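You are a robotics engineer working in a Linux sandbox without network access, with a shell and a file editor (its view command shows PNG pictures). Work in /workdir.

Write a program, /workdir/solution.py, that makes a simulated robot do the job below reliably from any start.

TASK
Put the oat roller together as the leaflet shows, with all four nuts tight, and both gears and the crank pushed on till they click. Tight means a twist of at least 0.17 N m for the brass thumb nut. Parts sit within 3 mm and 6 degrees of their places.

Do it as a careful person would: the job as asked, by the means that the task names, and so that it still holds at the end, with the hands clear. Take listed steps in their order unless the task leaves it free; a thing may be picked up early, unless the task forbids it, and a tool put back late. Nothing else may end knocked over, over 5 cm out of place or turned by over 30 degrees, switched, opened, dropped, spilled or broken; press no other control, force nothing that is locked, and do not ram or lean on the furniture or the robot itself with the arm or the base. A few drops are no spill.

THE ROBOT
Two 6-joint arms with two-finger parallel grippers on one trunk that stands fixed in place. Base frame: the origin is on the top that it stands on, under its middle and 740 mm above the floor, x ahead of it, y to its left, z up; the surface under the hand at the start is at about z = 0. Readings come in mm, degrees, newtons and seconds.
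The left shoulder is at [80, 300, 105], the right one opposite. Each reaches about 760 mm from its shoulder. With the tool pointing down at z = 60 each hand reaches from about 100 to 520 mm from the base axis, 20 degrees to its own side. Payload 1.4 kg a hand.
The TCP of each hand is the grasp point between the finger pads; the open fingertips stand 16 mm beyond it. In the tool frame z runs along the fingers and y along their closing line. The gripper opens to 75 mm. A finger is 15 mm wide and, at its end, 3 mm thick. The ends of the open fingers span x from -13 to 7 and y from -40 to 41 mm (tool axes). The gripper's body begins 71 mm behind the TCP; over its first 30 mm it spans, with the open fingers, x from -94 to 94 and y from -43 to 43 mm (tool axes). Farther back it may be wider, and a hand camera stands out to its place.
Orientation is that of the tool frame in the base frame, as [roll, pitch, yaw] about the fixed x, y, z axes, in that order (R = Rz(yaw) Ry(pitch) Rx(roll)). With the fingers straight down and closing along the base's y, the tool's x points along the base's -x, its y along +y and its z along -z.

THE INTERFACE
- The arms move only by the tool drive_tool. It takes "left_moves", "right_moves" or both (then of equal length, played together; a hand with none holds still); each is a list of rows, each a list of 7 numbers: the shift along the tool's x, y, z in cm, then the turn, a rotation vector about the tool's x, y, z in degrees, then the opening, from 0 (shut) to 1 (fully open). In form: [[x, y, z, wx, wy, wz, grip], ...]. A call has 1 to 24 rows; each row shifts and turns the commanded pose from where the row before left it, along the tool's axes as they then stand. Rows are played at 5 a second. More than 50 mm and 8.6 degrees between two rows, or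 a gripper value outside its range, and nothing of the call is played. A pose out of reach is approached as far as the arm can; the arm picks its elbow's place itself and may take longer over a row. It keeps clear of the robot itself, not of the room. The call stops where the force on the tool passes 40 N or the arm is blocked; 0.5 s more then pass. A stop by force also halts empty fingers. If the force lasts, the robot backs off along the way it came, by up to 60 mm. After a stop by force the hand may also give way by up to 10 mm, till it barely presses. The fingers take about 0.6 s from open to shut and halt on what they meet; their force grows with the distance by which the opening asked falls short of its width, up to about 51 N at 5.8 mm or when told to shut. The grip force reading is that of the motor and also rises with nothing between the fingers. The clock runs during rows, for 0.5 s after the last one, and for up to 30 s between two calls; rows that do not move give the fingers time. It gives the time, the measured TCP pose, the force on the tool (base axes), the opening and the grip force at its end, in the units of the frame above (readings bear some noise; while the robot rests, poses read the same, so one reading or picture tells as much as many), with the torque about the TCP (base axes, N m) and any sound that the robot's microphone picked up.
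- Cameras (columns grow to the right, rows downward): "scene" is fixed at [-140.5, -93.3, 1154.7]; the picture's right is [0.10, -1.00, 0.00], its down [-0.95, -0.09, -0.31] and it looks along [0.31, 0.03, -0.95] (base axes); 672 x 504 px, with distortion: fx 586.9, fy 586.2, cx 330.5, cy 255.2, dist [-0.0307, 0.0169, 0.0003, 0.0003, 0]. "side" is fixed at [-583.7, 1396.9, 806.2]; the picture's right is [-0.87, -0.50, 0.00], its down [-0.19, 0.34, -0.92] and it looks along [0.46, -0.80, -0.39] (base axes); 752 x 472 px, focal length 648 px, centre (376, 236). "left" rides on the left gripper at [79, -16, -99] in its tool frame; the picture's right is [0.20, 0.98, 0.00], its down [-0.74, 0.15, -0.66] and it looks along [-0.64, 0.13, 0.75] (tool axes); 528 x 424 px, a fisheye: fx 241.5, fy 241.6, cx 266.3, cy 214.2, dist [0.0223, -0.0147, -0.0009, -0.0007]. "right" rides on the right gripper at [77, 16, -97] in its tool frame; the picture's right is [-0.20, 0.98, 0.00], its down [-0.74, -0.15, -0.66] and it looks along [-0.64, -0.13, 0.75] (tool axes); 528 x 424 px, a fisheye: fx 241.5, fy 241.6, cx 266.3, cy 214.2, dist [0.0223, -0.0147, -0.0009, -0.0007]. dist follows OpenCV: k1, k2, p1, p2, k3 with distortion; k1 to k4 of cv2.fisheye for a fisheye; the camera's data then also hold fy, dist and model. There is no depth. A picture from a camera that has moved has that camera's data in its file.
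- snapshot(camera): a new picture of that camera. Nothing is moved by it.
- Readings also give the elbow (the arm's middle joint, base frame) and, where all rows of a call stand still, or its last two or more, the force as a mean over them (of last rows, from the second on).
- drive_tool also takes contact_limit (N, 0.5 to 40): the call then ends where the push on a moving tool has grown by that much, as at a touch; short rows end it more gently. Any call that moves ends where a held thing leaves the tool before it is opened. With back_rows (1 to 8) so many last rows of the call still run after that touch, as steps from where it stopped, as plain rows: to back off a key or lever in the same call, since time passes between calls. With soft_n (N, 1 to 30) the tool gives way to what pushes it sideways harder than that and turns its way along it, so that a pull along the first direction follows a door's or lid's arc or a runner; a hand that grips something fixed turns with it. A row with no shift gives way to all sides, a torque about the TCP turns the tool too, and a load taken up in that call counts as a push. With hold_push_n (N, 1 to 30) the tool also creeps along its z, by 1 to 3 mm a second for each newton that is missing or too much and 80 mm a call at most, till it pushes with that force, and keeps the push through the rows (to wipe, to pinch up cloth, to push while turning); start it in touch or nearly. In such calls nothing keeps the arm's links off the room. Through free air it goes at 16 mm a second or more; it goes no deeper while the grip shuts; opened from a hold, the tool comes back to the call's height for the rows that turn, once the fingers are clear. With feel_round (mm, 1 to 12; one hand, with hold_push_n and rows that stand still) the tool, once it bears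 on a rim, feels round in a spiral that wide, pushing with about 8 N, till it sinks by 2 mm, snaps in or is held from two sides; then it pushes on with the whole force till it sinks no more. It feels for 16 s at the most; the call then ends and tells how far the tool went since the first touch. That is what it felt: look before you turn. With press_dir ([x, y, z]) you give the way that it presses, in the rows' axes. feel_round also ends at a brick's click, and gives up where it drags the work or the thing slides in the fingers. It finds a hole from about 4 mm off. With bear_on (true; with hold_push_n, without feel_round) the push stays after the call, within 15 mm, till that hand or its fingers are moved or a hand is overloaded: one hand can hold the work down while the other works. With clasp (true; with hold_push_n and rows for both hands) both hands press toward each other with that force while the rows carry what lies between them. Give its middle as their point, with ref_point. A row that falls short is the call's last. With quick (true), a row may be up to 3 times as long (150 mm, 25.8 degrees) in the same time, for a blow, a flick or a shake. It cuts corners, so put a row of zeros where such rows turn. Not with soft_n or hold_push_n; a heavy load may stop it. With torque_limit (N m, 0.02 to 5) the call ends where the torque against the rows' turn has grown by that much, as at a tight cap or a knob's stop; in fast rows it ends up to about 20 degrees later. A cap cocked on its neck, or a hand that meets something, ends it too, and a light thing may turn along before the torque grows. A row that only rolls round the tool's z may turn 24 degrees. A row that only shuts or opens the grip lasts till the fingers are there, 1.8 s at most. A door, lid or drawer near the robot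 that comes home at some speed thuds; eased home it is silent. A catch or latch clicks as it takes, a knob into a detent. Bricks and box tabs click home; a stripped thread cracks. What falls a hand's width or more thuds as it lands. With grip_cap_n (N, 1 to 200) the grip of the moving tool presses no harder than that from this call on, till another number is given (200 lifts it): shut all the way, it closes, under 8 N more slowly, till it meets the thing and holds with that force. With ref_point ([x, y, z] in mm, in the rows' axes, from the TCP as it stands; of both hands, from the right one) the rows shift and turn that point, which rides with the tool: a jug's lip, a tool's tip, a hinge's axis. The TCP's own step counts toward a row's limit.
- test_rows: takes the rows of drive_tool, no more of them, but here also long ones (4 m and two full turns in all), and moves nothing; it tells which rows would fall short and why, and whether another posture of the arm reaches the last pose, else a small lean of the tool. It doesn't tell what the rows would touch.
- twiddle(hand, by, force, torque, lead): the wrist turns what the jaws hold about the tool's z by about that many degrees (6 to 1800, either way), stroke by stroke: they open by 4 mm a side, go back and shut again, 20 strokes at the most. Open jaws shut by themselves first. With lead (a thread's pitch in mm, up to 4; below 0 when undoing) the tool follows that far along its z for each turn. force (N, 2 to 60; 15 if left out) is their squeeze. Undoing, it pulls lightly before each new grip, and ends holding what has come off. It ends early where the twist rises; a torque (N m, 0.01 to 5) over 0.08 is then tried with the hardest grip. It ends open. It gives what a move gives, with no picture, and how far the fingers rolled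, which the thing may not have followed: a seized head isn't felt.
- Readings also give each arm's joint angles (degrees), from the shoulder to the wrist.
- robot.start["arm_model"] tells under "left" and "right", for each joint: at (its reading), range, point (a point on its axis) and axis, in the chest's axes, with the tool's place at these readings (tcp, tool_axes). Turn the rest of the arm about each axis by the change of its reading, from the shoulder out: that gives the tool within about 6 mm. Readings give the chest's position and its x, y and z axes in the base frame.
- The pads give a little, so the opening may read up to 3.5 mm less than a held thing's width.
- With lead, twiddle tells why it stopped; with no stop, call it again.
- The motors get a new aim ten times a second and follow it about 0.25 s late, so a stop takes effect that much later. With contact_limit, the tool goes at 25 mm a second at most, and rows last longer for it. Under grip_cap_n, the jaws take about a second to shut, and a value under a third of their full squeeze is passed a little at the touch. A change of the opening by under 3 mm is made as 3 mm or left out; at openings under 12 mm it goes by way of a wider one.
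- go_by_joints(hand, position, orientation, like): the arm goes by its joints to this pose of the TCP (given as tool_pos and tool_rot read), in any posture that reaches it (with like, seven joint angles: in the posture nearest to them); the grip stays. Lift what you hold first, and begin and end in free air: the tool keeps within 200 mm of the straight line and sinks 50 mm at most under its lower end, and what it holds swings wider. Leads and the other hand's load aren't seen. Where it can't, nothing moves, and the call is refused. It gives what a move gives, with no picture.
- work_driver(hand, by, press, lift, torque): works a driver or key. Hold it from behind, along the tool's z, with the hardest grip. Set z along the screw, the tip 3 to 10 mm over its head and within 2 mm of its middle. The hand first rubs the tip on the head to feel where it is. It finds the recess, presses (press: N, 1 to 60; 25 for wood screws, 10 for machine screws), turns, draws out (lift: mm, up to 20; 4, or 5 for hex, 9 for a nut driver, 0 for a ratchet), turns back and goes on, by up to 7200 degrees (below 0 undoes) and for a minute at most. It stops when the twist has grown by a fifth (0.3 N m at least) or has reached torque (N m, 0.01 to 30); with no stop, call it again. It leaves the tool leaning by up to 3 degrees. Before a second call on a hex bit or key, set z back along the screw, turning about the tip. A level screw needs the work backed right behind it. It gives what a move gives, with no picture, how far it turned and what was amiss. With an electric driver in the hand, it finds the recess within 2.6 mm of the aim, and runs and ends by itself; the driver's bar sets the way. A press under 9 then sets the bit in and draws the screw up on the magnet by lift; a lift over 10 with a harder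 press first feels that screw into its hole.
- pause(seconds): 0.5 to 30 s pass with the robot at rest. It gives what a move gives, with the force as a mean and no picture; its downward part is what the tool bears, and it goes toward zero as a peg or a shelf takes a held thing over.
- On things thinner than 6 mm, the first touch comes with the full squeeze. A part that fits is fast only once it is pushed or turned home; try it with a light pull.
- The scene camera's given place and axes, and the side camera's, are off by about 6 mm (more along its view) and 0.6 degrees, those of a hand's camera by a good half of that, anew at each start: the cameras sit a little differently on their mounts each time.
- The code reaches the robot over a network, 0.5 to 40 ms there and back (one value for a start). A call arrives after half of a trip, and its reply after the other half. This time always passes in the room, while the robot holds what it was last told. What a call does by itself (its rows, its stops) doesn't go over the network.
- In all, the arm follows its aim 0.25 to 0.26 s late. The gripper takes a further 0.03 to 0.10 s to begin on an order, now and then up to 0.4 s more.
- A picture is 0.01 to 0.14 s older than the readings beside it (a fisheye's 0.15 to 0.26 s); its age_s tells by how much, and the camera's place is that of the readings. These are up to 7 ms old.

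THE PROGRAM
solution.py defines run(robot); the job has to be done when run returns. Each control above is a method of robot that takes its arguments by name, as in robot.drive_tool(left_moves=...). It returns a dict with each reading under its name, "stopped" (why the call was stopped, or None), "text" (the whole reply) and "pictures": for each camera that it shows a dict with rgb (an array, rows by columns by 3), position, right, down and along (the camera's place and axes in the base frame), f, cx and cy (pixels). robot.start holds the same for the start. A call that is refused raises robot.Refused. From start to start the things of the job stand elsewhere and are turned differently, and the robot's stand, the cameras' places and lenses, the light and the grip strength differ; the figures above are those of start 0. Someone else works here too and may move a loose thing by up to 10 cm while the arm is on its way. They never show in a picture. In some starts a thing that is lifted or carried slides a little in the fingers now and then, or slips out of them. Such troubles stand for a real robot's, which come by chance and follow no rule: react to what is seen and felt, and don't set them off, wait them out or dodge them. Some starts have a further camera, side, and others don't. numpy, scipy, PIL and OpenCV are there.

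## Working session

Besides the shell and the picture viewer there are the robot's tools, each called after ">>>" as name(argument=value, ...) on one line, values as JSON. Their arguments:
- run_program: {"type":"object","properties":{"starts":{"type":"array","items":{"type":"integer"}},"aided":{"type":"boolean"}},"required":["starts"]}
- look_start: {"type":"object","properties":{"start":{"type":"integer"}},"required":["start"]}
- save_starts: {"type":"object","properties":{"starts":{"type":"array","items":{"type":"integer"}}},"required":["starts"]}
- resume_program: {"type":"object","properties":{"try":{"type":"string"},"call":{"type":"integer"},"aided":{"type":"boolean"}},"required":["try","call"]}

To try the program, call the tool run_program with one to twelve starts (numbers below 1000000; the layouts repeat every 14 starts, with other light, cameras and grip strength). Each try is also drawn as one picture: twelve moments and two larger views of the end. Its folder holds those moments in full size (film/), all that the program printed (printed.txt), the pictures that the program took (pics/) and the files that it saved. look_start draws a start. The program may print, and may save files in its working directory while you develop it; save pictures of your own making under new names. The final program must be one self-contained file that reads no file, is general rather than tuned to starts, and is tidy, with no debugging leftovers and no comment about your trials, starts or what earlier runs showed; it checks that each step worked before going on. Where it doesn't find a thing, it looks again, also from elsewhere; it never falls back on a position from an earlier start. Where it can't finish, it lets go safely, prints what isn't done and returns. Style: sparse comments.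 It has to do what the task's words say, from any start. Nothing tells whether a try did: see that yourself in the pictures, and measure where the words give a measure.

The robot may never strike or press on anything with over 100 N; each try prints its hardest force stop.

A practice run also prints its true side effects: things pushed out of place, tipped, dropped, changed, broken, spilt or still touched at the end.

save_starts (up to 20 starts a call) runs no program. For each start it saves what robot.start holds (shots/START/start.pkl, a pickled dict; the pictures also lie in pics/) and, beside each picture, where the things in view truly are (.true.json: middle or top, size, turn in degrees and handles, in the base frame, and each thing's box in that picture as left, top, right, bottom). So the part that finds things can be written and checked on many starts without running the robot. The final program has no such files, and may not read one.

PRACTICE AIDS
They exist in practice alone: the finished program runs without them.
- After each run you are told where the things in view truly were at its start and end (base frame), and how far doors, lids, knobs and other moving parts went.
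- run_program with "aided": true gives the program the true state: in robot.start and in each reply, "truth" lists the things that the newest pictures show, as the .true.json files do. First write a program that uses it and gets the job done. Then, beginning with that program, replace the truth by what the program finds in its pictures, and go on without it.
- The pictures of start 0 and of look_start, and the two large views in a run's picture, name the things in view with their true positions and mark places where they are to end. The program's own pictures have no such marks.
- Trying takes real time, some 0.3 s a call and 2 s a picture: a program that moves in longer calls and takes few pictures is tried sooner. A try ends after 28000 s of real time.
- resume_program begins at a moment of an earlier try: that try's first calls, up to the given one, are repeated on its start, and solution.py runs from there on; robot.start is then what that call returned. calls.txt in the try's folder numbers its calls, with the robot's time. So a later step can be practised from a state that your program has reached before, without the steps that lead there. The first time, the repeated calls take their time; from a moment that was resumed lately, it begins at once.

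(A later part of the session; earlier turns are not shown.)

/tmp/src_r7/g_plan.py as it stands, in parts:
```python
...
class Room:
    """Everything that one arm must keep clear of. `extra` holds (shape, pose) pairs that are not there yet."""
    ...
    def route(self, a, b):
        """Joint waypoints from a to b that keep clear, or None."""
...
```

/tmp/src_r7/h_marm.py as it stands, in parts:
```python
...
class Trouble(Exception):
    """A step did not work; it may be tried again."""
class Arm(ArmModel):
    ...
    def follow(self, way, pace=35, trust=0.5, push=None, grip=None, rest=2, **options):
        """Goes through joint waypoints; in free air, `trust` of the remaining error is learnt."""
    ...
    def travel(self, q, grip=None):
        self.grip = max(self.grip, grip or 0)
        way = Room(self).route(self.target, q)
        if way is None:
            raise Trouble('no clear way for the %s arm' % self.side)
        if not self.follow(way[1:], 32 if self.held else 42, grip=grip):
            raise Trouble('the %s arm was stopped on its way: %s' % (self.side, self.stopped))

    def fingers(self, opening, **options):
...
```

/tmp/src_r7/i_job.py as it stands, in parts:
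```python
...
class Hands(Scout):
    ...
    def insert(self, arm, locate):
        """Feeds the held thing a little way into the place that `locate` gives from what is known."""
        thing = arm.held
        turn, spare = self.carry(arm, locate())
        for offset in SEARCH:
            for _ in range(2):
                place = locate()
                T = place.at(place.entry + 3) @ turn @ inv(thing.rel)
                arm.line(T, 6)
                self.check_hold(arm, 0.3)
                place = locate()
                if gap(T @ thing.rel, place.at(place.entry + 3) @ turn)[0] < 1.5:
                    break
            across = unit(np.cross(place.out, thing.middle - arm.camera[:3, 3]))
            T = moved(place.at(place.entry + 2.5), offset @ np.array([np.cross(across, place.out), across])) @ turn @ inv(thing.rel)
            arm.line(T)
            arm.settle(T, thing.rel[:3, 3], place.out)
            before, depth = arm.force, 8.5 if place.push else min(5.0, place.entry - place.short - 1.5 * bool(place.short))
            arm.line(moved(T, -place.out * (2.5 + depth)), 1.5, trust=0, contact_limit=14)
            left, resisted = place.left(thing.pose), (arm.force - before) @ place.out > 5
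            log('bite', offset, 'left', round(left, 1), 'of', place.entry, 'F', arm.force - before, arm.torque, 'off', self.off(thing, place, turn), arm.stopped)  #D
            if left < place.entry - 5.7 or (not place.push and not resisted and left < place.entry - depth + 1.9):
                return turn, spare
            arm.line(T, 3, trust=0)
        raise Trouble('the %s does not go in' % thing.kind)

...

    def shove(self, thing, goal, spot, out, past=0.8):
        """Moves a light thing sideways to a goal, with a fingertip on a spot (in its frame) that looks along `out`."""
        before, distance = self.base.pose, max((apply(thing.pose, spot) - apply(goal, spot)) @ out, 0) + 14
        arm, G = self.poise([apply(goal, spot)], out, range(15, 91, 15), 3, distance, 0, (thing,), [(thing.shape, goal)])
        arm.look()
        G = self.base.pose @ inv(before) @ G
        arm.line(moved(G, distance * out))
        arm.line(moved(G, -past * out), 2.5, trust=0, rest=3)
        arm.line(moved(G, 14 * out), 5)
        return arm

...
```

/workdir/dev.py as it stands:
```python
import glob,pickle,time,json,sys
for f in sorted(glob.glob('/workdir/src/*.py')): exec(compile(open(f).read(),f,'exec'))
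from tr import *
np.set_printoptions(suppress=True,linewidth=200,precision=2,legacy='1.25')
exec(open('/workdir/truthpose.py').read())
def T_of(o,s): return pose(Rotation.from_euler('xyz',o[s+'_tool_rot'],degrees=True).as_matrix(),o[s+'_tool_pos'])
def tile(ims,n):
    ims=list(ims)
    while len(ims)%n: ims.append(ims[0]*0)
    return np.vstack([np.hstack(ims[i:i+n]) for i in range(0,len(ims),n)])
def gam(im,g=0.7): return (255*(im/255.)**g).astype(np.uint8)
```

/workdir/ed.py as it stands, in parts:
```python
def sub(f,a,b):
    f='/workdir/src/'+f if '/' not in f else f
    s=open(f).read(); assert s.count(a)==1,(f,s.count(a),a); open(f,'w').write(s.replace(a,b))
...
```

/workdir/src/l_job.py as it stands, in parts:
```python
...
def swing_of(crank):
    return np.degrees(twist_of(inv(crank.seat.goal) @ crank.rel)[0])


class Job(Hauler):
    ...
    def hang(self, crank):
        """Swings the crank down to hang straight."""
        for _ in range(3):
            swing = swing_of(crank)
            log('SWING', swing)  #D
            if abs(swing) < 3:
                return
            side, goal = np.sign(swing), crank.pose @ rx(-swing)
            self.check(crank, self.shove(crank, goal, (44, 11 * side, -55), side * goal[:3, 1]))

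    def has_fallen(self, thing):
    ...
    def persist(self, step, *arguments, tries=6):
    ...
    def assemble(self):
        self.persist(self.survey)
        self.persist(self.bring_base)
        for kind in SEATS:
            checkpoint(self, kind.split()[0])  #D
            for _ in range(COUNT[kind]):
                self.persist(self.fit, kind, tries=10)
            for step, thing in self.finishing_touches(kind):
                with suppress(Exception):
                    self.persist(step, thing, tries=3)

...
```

View /tmp/m.png

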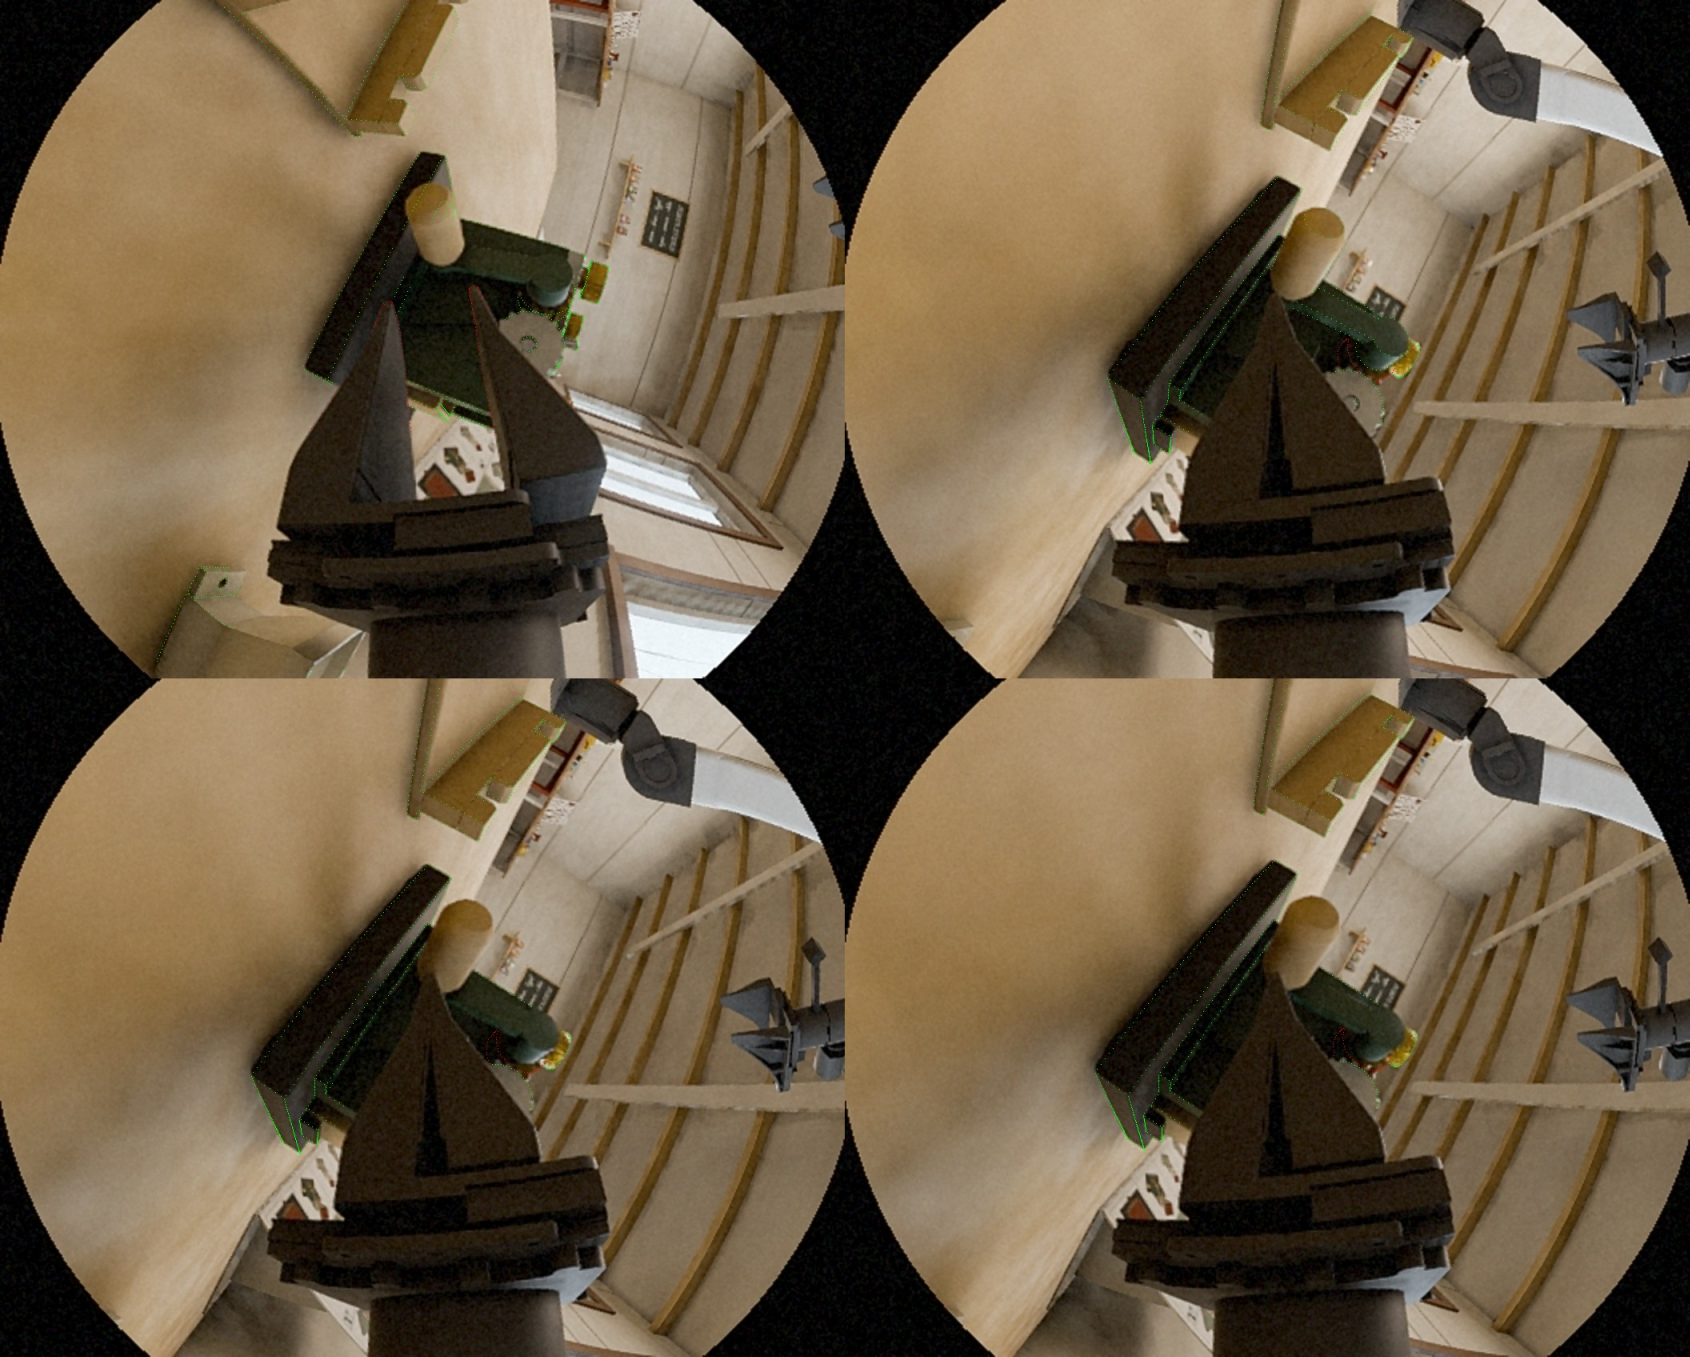

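```bash
cd /workdir; for s in 141 143 145 147 151; do echo "== $s"; grep -B3 -A1 "TROUBLE.*out of reach" runs/036_start$s/log.txt | grep -v "  look\|  scene" | cut -c1-330; done; echo == 140; grep -B4 -A4 "TROUBLE.*out of reach" runs/036_start140/log.txt | grep -v "  look\|  scene" | cut -c1-250
```

```text
== 141
771 2935 FETCH crank 0 [6.9] [3.8, 4.0, 4.4]
771 2936 PICK crank right [  52. -100.   11.] tool z [ 0.16  0.21 -0.97] x [-0.59 -0.77 -0.26] centre [ 40.  -0. -55.] cost 1.07 6.88 6
774 2943    ! ["right hand out of reach, approached as far as the arm can: row 13 (row 13: the arm would meet the robot's body; short by 4.0 mm and 1.0 degrees)"]
774 2943 TROUBLE Trouble('the right arm was stopped on its way: out of reach') 
== 143
568 2120 FETCH nut 0 [1.5, 1.5, 1.5] [0.9, 0.9, 1.0]
568 2120 PICK nut right [332. 150.   0.] tool z [ 0.25  0.43 -0.87] x [-0.43 -0.75 -0.5 ] centre [ 0.  0. 11.] cost 0.6 1.47 6
569 2122    ! ['left hand out of reach, approached as far as the arm can: row 1 (row 1: joint 4 at its end (1 is at the shoulder); short by 9.0 mm and 2.0 degrees)']
569 2122 TROUBLE Trouble('the left arm was stopped on its way: out of reach') 
== 145
585 2529 FETCH white gear 0 [3.4] [2.0, 2.1, 2.5]
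585 2529 PICK white gear right [ 310. -493.    0.] tool z [-0.13 -0.22 -0.97] x [-0.48 -0.84  0.26] centre [0. 0. 9.] cost 0.37 3.4 6
586 2534    ! ['left hand out of reach, approached as far as the arm can: row 1 (row 1: joint 4 at its end (1 is at the shoulder); short by 17.0 mm and 4.0 degrees)']
586 2534 TROUBLE Trouble('the left arm was stopped on its way: out of reach') 
--
654 2688 starts [0.53 0.48 0.47 0.47]
654 2688 MISFIT brass gear 0.4963539699438436 [0.2 0.1 0.4 0.4] [-0.2  0.4  0.   0.1 -0.1  0.2]
655 2690    ! ['right hand out of reach, approached as far as the arm can: row 1 (row 1: joint 4 at its end (1 is at the shoulder); short by 12.0 mm and 5.0 degrees)']
655 2690 TROUBLE Trouble('the right arm was stopped on its way: out of reach') 
== 147
583 2232 FETCH nut 0 [1.5, 1.5, 1.5] [0.9, 0.9, 1.0]
583 2232 PICK nut left [ 113. -108.   -0.] tool z [-0.   -0.5  -0.87] x [-0.    0.87 -0.5 ] centre [ 0.  0. 11.] cost 0.6 1.45 6
584 2233    ! ['right hand out of reach, approached as far as the arm can: row 1 (row 1: joint 4 at its end (1 is at the shoulder); short by 8.0 mm and 1.0 degrees)']
584 2233 TROUBLE Trouble('the right arm was stopped on its way: out of reach') 
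== 151
837 3028 in hand [ -4.9 -11.6  -4.1  -0.9  -0.7  -3.5] None F [-2.41  0.31 -1.86] [-0.03  0.01 -0.01]
842 3034 settle [-0.38  0.23  0.29]
842 3034 TROUBLE Trouble('a pose is out of reach') 
--
878 3130 SWING 38.344904704646304
878 3131 POISE right 1.9334406269907227 [ 0.69  0.42 -0.59] [-0.5  -0.87  0.  ]
880 3135    ! ["right hand out of reach, approached as far as the arm can: row 11 (row 11: the arm would meet the robot's body; short by 18.0 mm and 0.0 degrees)"]
880 3135 TROUBLE Trouble('the right arm was stopped on its way: out of reach') 
881 3136    ! ["right hand out of reach, approached as far as the arm can: row 1 (row 1: the arm would meet the robot's body; short by 4.0 mm and 0.0 degrees)"]
881 3136 SWING 38.344904704646304
881 3137 POISE right 2.169563147481562 [ 0.29  0.41 -0.86] [-0.5  -0.87  0.  ]
882 3138    ! ["right hand out of reach, approached as far as the arm can: row 1 (row 1: the arm would meet the robot's body; short by 2.0 mm and 3.0 degrees)"]
882 3138 TROUBLE Trouble('the right arm was stopped on its way: out of reach') 
883 3139    ! ["right hand out of reach, approached as far as the arm can: row 1 (row 1: the arm would meet the robot's body; short by 4.0 mm and 0.0 degrees)"]
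== 140
817 3090 in hand [-0.  -3.3  0.   0.8  0.1  0.6] 0.5194372597716757 F [-0.22 -0.43  0.84] [ 0.01  0.02 -0.01]
819 3094 in hand [-0.  -4.   0.   1.   0.1  0.6] 0.4569690067257631 F [-0.66  1.28  0.26] [-0.25  0.03 -0.05]
819 3094 TROUBLE Trouble('a pose is out of reach') 
821 3097 in hand [-0.2 -5.2  0.   1.3  0.1  0.7] 0.5215882399361621 F [0.55 1.11 0.19] [-0.29  0.01  0.02]
821 3098 CARRY brass gear 1.7 tool z [ 0.08 -0.04 -1.  ]
```

```bash
cd /workdir; sed -n '/CHECKPOINT hopper/,$p' runs/036_start147/log.txt | grep -v "  look\|settle\|in hand" | cut -c1-190 | head -40; echo; sed -n '/STEP OK fit \[.crank/,/CHECKPOINT hopper/p' runs/036_start151/log.txt | cut -c1-200 | grep -v "  look" | head -30
```

```text
904 3299 CHECKPOINT hopper call 904
905 3301   scene bas72 lid92 hop80 fra53 fra44 cra69 flu41 bla51 box70 cra78 bar87 bar86 whi85 bra79 nut82 nut85 nut90 nut78
905 3301 FETCH hopper 0 [2.1] [0.7, 0.8, 0.9]
905 3301 PICK hopper right [ 460. -432.   -0.] tool z [ 0.32  0.56 -0.77] x [-0.38 -0.66 -0.64] centre [ 0.  44.5 71.5] cost 0.53 2.13 6
912 3312 closed 3.0 for 3 rel [-0.1  0.  -0.2 -0.1  0.3 -0.1]
914 3316 CARRY hopper 0.2 tool z [ 0.59  0.25 -0.77]
921 3339 bite [0. 0.] left 8.4 of 11 F [-0.89  0.59  5.66] [-0.07  0.05 -0.06] off [-0.2 -0.2 -0.1 -0.1 -1.1  8.4] None
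929 3360 bite [1.2 0. ] left 8.2 of 11 F [-1.12 -0.21  5.17] [-0.1   0.03 -0.06] off [-0.  -0.2  0.1 -0.  -0.5  8.2] None
939 3382 bite [-1.2  0. ] left 9.2 of 11 F [0.97 2.93 8.01] [-0.18  0.15 -0.01] off [-0.1 -0.6  0.1 -0.2  0.4  9.2] None
950 3405 bite [0. 0.] left 7.3 of 11 F [1.17 2.24 5.08] [-0.07  0.11 -0.01] off [ 0.1 -0.1 -0.  -0.3  1.   7.3] None
960 3432 bite [0. 1.] left 9.7 of 11 F [-1.53 -0.08  4.84] [-0.14  0.05 -0.02] off [ 0.1 -0.4 -0.   1.9  1.5  9.7] None
970 3453 bite [ 0. -1.] left 9.0 of 11 F [0.43 2.75 6.  ] [-0.07 -0.01 -0.08] off [-0.  -0.4 -0.   0.5 -1.   9. ] None
978 3471 bite [2.4 0. ] left 8.6 of 11 F [-2.58  0.55  7.25] [-0.16  0.01 -0.14] off [ 0.2 -0.2 -0.   0.8 -1.2  8.6] None
988 3492 bite [-2.4  0. ] left 10.0 of 11 F [-0.05  0.76  4.6 ] [-0.21  0.19 -0.04] off [ 0.2 -0.7 -0.1 -0.7  1.8 10. ] None
998 3512 bite [1.4 1.2] left 8.7 of 11 F [1.62 3.17 7.57] [-0.08  0.   -0.05] off [-0.1  0.   0.   0.6 -0.2  8.7] None
1008 3532 bite [-1.4 -1.2] left 8.5 of 11 F [0.86 1.68 3.35] [-0.03  0.01  0.02] off [-0.  -0.3  0.1 -0.3 -0.4  8.5] None
1014 3547 bite [ 1.4 -1.2] left 8.5 of 11 F [-1.32  0.61  4.69] [-0.06  0.02 -0.07] off [ 0.1 -0.2 -0.2  0.2 -1.9  8.5] None
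1024 3566 bite [-1.4  1.2] left 7.5 of 11 F [1.63 3.57 6.59] [-0.08  0.12  0.02] off [-0.2 -0.1 -0.  -0.3  0.3  7.5] None
1025 3570 TROUBLE Trouble('the hopper does not go in') 
1027 3573 CARRY hopper 0.6 tool z [ 0.37  0.58 -0.72]
1035 3592   scene bas76 lid92 hop74 fra51 fra42 cra71 flu48 bla48 box68 cra57 bar88 bar86 whi86 bra71 nut86 nut84 nut89 nut77
1035 3592 FETCH hopper 0 [2.4] [0.7, 0.9, 1.0]
1035 3592 PICK hopper right [ 460. -433.   -0.] tool z [ 0.37  0.63 -0.68] x [-0.34 -0.59 -0.73] centre [ 0.  44.5 71.5] cost 0.73 2.44 6
1041 3600 closed 3.3 for 3 rel [-0.1  0.   0.1  0.8 -0.2  0.8]
1043 3604 CARRY hopper 0.2 tool z [ 0.7   0.27 -0.66]
1054 3633 bite [0. 0.] left 7.3 of 11 F [0.91 1.39 3.88] [-0.05  0.06  0.03] off [ 0.   0.1 -0.1 -0.5  0.1  7.3] None
1055 3639 slide 0 F [0.94 1.84 3.71] [-0.09  0.16 -0.01] off [-0.  -0.1 -0.2 -0.3  0.2  0.3] None
1058 3644 starts [0.81 0.78 0.78 0.78]
1058 3644 MISFIT hopper 0.7781672790769903 [0.8 0.6 0.2 0.6] [-0.  -0.2 -0.5 -0.6 -0.3  0.8]
1058 3644 MISFIT hopper 0.7781672790769903 [0.8 0.6 0.2 0.6] [-0.  -0.2 -0.5 -0.6 -0.3  0.8]
1058 3644 MISFIT hopper 0.7781672790769903 [0.8 0.6 0.2 0.6] [-0.  -0.2 -0.5 -0.6 -0.3  0.8]
1059 3646 STEP OK fit ['hopper'] clock 2020.8
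1059 3646 CHECKPOINT lid call 1059
1060 3647   scene bas71 lid91 hop77 fra66 fra44 cra72 flu-- bla-- box59 cra64 bar-- bar72 whi78 bra-- nut-- nut-- nut92 nut65
1060 3647 FETCH lid 0 [2.3] [0.8, 0.8, 0.8]
1060 3647 PICK lid right [ 692. -439.    0.] tool z [ 0.7  -0.21 -0.68] x [-0.65  0.19 -0.73] centre [ 0.  0. 24.] cost 0.73 2.32 6
1070 3661 closed 24.8 for 25 rel [ 0.1  0.1  0.   0.8 -0.1  0.3]
1072 3664 CARRY lid 0.2 tool z [ 0.42  0.6  -0.68]
1083 3692 bite [0. 0.] left 4.4 of 6 F [0.41 1.02 4.61] [0.04 0.16 0.  ] off [-1.   0.4  0.2 -0.6 -2.3  4.4] None
1088 3707 bite [1.2 0. ] left 6.3 of 6 F [-0.21  0.13  3.7 ] [-0.02  0.17 -0.02] off [-0.5  0.9  0.1 -4.2 -1.6  6.3] None

878 3130 STEP OK fit ['crank'] clock 1691.4
878 3130 SWING 38.344904704646304
878 3131 POISE right 1.9334406269907227 [ 0.69  0.42 -0.59] [-0.5  -0.87  0.  ]
880 3135    ! ["right hand out of reach, approached as far as the arm can: row 11 (row 11: the arm would meet the robot's body; short by 18.0 mm and 0.0 degrees)"]
880 3135 TROUBLE Trouble('the right arm was stopped on its way: out of reach') 
881 3136    ! ["right hand out of reach, approached as far as the arm can: row 1 (row 1: the arm would meet the robot's body; short by 4.0 mm and 0.0 degrees)"]
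881 3136 SWING 38.344904704646304
881 3137 POISE right 2.169563147481562 [ 0.29  0.41 -0.86] [-0.5  -0.87  0.  ]
882 3138    ! ["right hand out of reach, approached as far as the arm can: row 1 (row 1: the arm would meet the robot's body; short by 2.0 mm and 3.0 degrees)"]
882 3138 TROUBLE Trouble('the right arm was stopped on its way: out of reach') 
883 3139    ! ["right hand out of reach, approached as far as the arm can: row 1 (row 1: the arm would meet the robot's body; short by 4.0 mm and 0.0 degrees)"]
883 3139 SWING 38.344904704646304
883 3140 POISE right 2.44879621858718 [ 0.08  0.77 -0.63] [-0.5  -0.87  0.  ]
889 3161 starts [0.79 0.92 0.   0.75 0.89 0.8 ]
889 3161 MISFIT crank 0.9156510714834486 [-0.   0.4  0.7 23. ] [23.  -0.7 -0.1 -0.  -0.1  0.4]
889 3161 SWING 23.00925906399513
889 3163 POISE right 2.350605645011157 [ 0.08  0.77 -0.63] [-0.5  -0.87  0.  ]
895 3180 starts [0.03 0.   0.   0.   0.   0.  ]
897 3186 starts [0.81 0.78 0.79 0.78 0.78 0.79]
897 3186 MISFIT crank 0.7785920455679812 [0.5 0.6 0.2 1.8] [ 1.8 -0.  -0.2  0.5 -0.6  0. ]
897 3186 SWING 1.7552241898000807
897 3186 STEP OK hang ['crank'] clock 1732.7
897 3186 CHECKPOINT hopper call 897
```

```bash
cd /workdir; export OMP_NUM_THREADS=1 OPENBLAS_NUM_THREADS=1; python3 - <<'EOF'
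import sys; sys.path.insert(0,'/workdir')
from ed import *
sub('l_job.py','''        """Swings the crank down to hang straight."""
        for _ in range(3):
''','''        """Swings the crank down to hang straight, pushing farther where it does not follow."""
        past = 0.8
        for _ in range(6):
''')
sub('l_job.py','''(44, 11 * side, -55), side * goal[:3, 1]))
''','''(44, 11 * side, -55), side * goal[:3, 1], past))
            past = min(past + 3.5, 12) if abs(swing_of(crank) - swing) < 2 else 0.8
''')
sub('i_job.py',"def shove(self, thing, goal, spot, out, past=0.8):","def shove(self, thing, goal, spot, out, past):")
sub('l_job.py',"self.persist(step, thing, tries=3)","self.persist(step, thing, tries=5 if kind == 'crank' else 3)")
sub('h_marm.py','''        way = Room(self).route(self.target, q)
        if way is None:
            raise Trouble('no clear way for the %s arm' % self.side)
        if not self.follow(way[1:], 32 if self.held else 42, grip=grip):
            raise Trouble('the %s arm was stopped on its way: %s' % (self.side, self.stopped))
''','''        for _ in range(2):
            way = Room(self).route(self.target, q)
            if way is None:
                raise Trouble('no clear way for the %s arm' % self.side)
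            if self.follow(way[1:], 32 if self.held else 42, grip=grip):
                return
            if self.stopped != 'out of reach':
                break
        raise Trouble('the %s arm was stopped on its way: %s' % (self.side, self.stopped))
''')
EOF
grep -h SWING runs/028_start*/log.txt runs/033_start*/log.txt | awk '{printf "%s:%.1f ",$1,$4}'; echo; for s in 143 145 147; do grep -B7 "row 1: joint 4" runs/036_start$s/log.txt | grep -v "  scene" | cut -c1-150 | head -8; done; for s in 140 141 146 147 153; do grep -B4 -A7 "slipped" runs/036_start$s/log.txt | grep -E "PICK|CARRY|slipped|find|heard" | cut -c1-130; done
```

```text
732:8.9 738:0.6 899:-1.2 810:14.4 816:0.6 764:20.7 770:11.9 776:0.4 733:14.9 741:-0.0 883:11.1 889:2.3 897:3.2 903:3.2 909:2.6 897:13.2 903:2.0 888:6.3 894:2.0 844:3.4 850:2.3 877:9.4 883:3.9 889:0.8 860:13.6 866:5.0 872:2.5 880:19.1 886:0.2 946:13.2 952:0.6 
566 2116 MISFIT nut 0.847233937441199 [0.5 0.1 0.8 0.8] [ 0.5 -0.6  0.  -0.1  0.1  0.5]
566 2116 MISFIT nut 0.847233937441199 [0.5 0.1 0.8 0.8] [ 0.5 -0.6  0.  -0.1  0.1  0.5]
566 2116 MISFIT nut 0.847233937441199 [0.5 0.1 0.8 0.8] [ 0.5 -0.6  0.  -0.1  0.1  0.5]
567 2117 STEP OK fit ['nut'] clock 1098.7
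568 2120 FETCH nut 0 [1.5, 1.5, 1.5] [0.9, 0.9, 1.0]
568 2120 PICK nut right [332. 150.   0.] tool z [ 0.25  0.43 -0.87] x [-0.43 -0.75 -0.5 ] centre [ 0.  0. 11.] cost 0.6 1.47 6
569 2122    ! ['left hand out of reach, approached as far as the arm can: row 1 (row 1: joint 4 at its end (1 is at the shoulder); short by 9.0 mm and
583 2525 MISFIT nut 0.7972856542925965 [0.8 0.  0.8 0.8] [0.8 0.  0.  0.  0.  0.8]
583 2525 MISFIT nut 0.7972856542925965 [0.8 0.  0.8 0.8] [0.8 0.  0.  0.  0.  0.8]
584 2528 STEP OK fit ['nut'] clock 1200.0
584 2528 CHECKPOINT white call 584
585 2529 FETCH white gear 0 [3.4] [2.0, 2.1, 2.5]
585 2529 PICK white gear right [ 310. -493.    0.] tool z [-0.13 -0.22 -0.97] x [-0.48 -0.84  0.26] centre [0. 0. 9.] cost 0.37 3.4 6
586 2534    ! ['left hand out of reach, approached as far as the arm can: row 1 (row 1: joint 4 at its end (1 is at the shoulder); short by 17.0 mm an
--
581 2228 MISFIT nut 0.9640943114769972 [-0.3  0.1  0.3  0.3] [ 0.3  0.1 -0.   0.1 -0.  -0.3]
581 2228 MISFIT nut 0.9640943114769972 [-0.3  0.1  0.3  0.3] [ 0.3  0.1 -0.   0.1 -0.  -0.3]
581 2228 MISFIT nut 0.9640943114769972 [-0.3  0.1  0.3  0.3] [ 0.3  0.1 -0.   0.1 -0.  -0.3]
582 2229 STEP OK fit ['nut'] clock 1166.0
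583 2232 FETCH nut 0 [1.5, 1.5, 1.5] [0.9, 0.9, 1.0]
583 2232 PICK nut left [ 113. -108.   -0.] tool z [-0.   -0.5  -0.87] x [-0.    0.87 -0.5 ] centre [ 0.  0. 11.] cost 0.6 1.45 6
584 2233    ! ['right hand out of reach, approached as far as the arm can: row 1 (row 1: joint 4 at its end (1 is at the shoulder); short by 8.0 mm an
29 444 CARRY nut 0.6 tool z [ 0.23 -0.13 -0.96]
30 449 TROUBLE Trouble('the nut slipped out of the fingers') 
33 456 find nut --
36 474 find nut [192. 105.] -33 1.00
839 3130 TROUBLE Trouble('the brass gear slipped out of the fingers') 
842 3136 find brass gear --
845 3146 find brass gear [ 198. -240.] 0 1.00
94 645 TROUBLE Trouble('the frame slipped out of the fingers') 
97 652 find frame --
99 661 find frame [538. 152.] -132 0.59
109 693 CARRY frame 0.4 tool z [ 0.26 -0.59 -0.77]
110 698 TROUBLE Trouble('the frame slipped out of the fingers') 
113 711 find frame --
115 722 find frame [540. 149.] -135 0.57
175 904 CARRY frame 0.6 tool z [ 0.2  -0.46 -0.87]
176 908 TROUBLE Trouble('the frame slipped out of the fingers') 
179 915 find frame [490. 473.] 36 1.00
181 920 find frame [428. 425.] -143 1.00
567 2194 CARRY nut 0.3 tool z [ 0.39 -0.5  -0.77]
568 2197 TROUBLE Trouble('the nut slipped out of the fingers') 
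571 2203 find nut --
573 2209 find nut [595. 298.] 0 1.00
343 1505 CARRY black roller 0.7 tool z [-0.23  0.09 -0.97]
344 1514    ! ['heard: thud', 'stopped in row 16 (right hand): the held thing left the tool; the commanded pose is now the measure
344 1514 TROUBLE Trouble('the black roller slipped out of the fingers') 
347 1521 find black roller --
999 3491 CARRY hopper 0.4 tool z [ 0.14 -0.62 -0.77]
1000 3495 TROUBLE Trouble('the hopper slipped out of the fingers') 
1003 3500 find hopper [106.  94.] -157 1.00
1005 3506 find hopper [105.  95.] -157 1.00
862 3186 TROUBLE Trouble('the crank slipped out of the fingers') 
865 3192 find crank --
867 3199 find crank [ 299. -220.] -136 1.00
591 2446 CARRY nut 1.1 tool z [-0.02 -0.51 -0.86]
592 2449 TROUBLE Trouble('the nut slipped out of the fingers') 
595 2454 find nut --
598 2460 find nut [250. 291.] 0 1.00
714 2808 CARRY brass gear 2.3 tool z [ 0.96  0.24 -0.14]
716 2817 TROUBLE Trouble('the brass gear slipped out of the fingers') 
719 2823 find brass gear [ 383. -125.] 0 1.00
721 2830 find brass gear [ 382. -126.] 0 1.00
```

View /workdir/runs/036_start146/film.png

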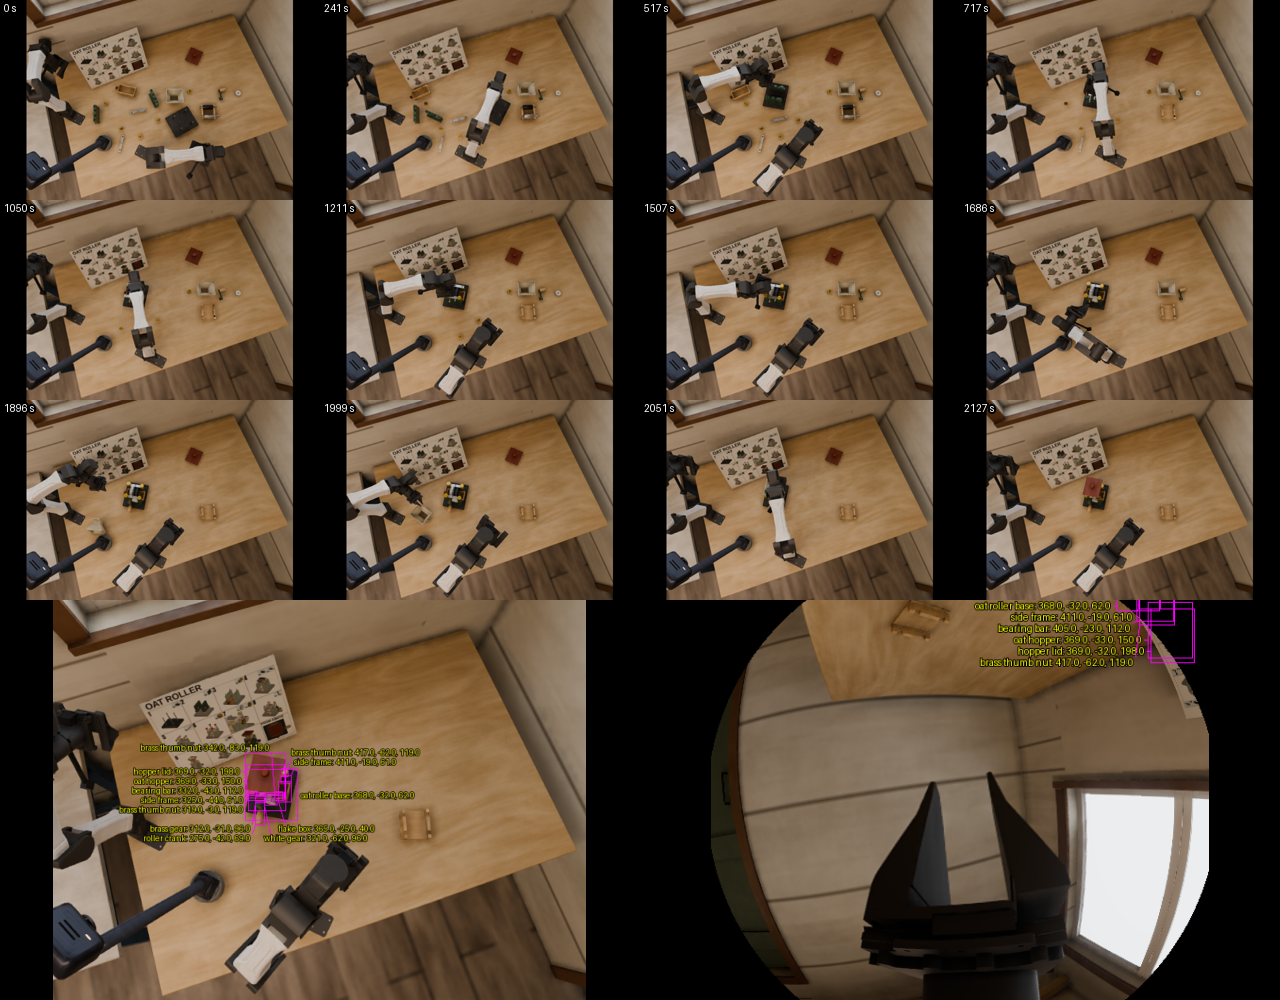

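```bash
cd /workdir; export OMP_NUM_THREADS=1 OPENBLAS_NUM_THREADS=1; rm -rf /tmp/src_r8; cp -r src /tmp/src_r8; sh fin.sh; head -32 solution.py; grep -n "#" solution.py | cut -c1-170; grep -n "open(\|log(\|print(\|pickle\|truth\|Counter\|time\.\|os\." solution.py | grep -v "np.log(" | cut -c1-150; timeout 250 python3 mock.py 1 3 | grep -E "SWING|TROUBLE|DONE|FAILED|Error" | cut -c1-150
```

```text
lines 3257 longest 163 unused: ['run']
undefined: set()
unused local camera_at {'q'}
unused local candidates {'layer'}
write-only attrs {'key'}
from contextlib import suppress
from copy import copy
from functools import cached_property, lru_cache
from itertools import islice, product
from types import SimpleNamespace

import cv2
import numpy as np
from scipy.linalg import block_diag
from scipy.ndimage import maximum_filter
from scipy.spatial import ConvexHull, cKDTree
from scipy.spatial.distance import cdist
from scipy.spatial.transform import Rotation


# ---------------------------------------------------------------- poses

def unit(v):
    v = np.asarray(v, float)
    return v / (np.linalg.norm(v, axis=-1, keepdims=True) + 1e-12)


def rotvec(w):
    return cv2.Rodrigues(np.asarray(w, float))[0]


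def log_rot(R):
    return Rotation.from_matrix(R).as_rotvec()


def pose(R=None, p=(0, 0, 0)):
    T = np.eye(4)
16:# ---------------------------------------------------------------- poses
119:# ---------------------------------------------------------------- cameras
177:# ---------------------------------------------------------------- arm kinematics
238:# ---------------------------------------------------------------- shapes
391:# ---------------------------------------------------------------- pictures
458:# ---------------------------------------------------------------- the kit
459:# Kit frame: origin under the middle of the base, x along the rollers toward the gears, y toward the back stop.
547:# ---------------------------------------------------------------- the hand (tool frame)
591:# ---------------------------------------------------------------- what is known: one Kalman filter for arms, cameras and things
1063:# ---------------------------------------------------------------- keeping clear
1257:# ---------------------------------------------------------------- ways to hold things
1357:# ---------------------------------------------------------------- finding things
1359:# Brightness, red over green and green over blue (logarithms, against the table), and how busy the picture is there.
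1697:# ---------------------------------------------------------------- moving an arm
1847:# ---------------------------------------------------------------- keeping track of things
2018:# ---------------------------------------------------------------- carrying things
2360:# ---------------------------------------------------------------- rearranging things on the table
2622:# ---------------------------------------------------------------- bringing the base to where it can be worked on
2880:# ---------------------------------------------------------------- the job
2854:        print('Trying again:', trouble)
3254:        print('Stopped:', trouble)
3257:    print('Not done: ' + '; '.join(missing) if missing else 'The oat roller is put together.')
329 51.4 SWING 14.999999034273655
333 52.3 SWING 0.0
DONE pics 151 rows 3494 calls 359 cpu 55
```

```bash
cd /workdir; grep -n "\.key\b\|'key'" solution.py; cp solution.py /tmp/final_a.py
```

```text
1016:        if self.__dict__.get('key') != key:
1017:            self.key, self.tool, self.slopes = key, self.tool_at(self.q), None
```

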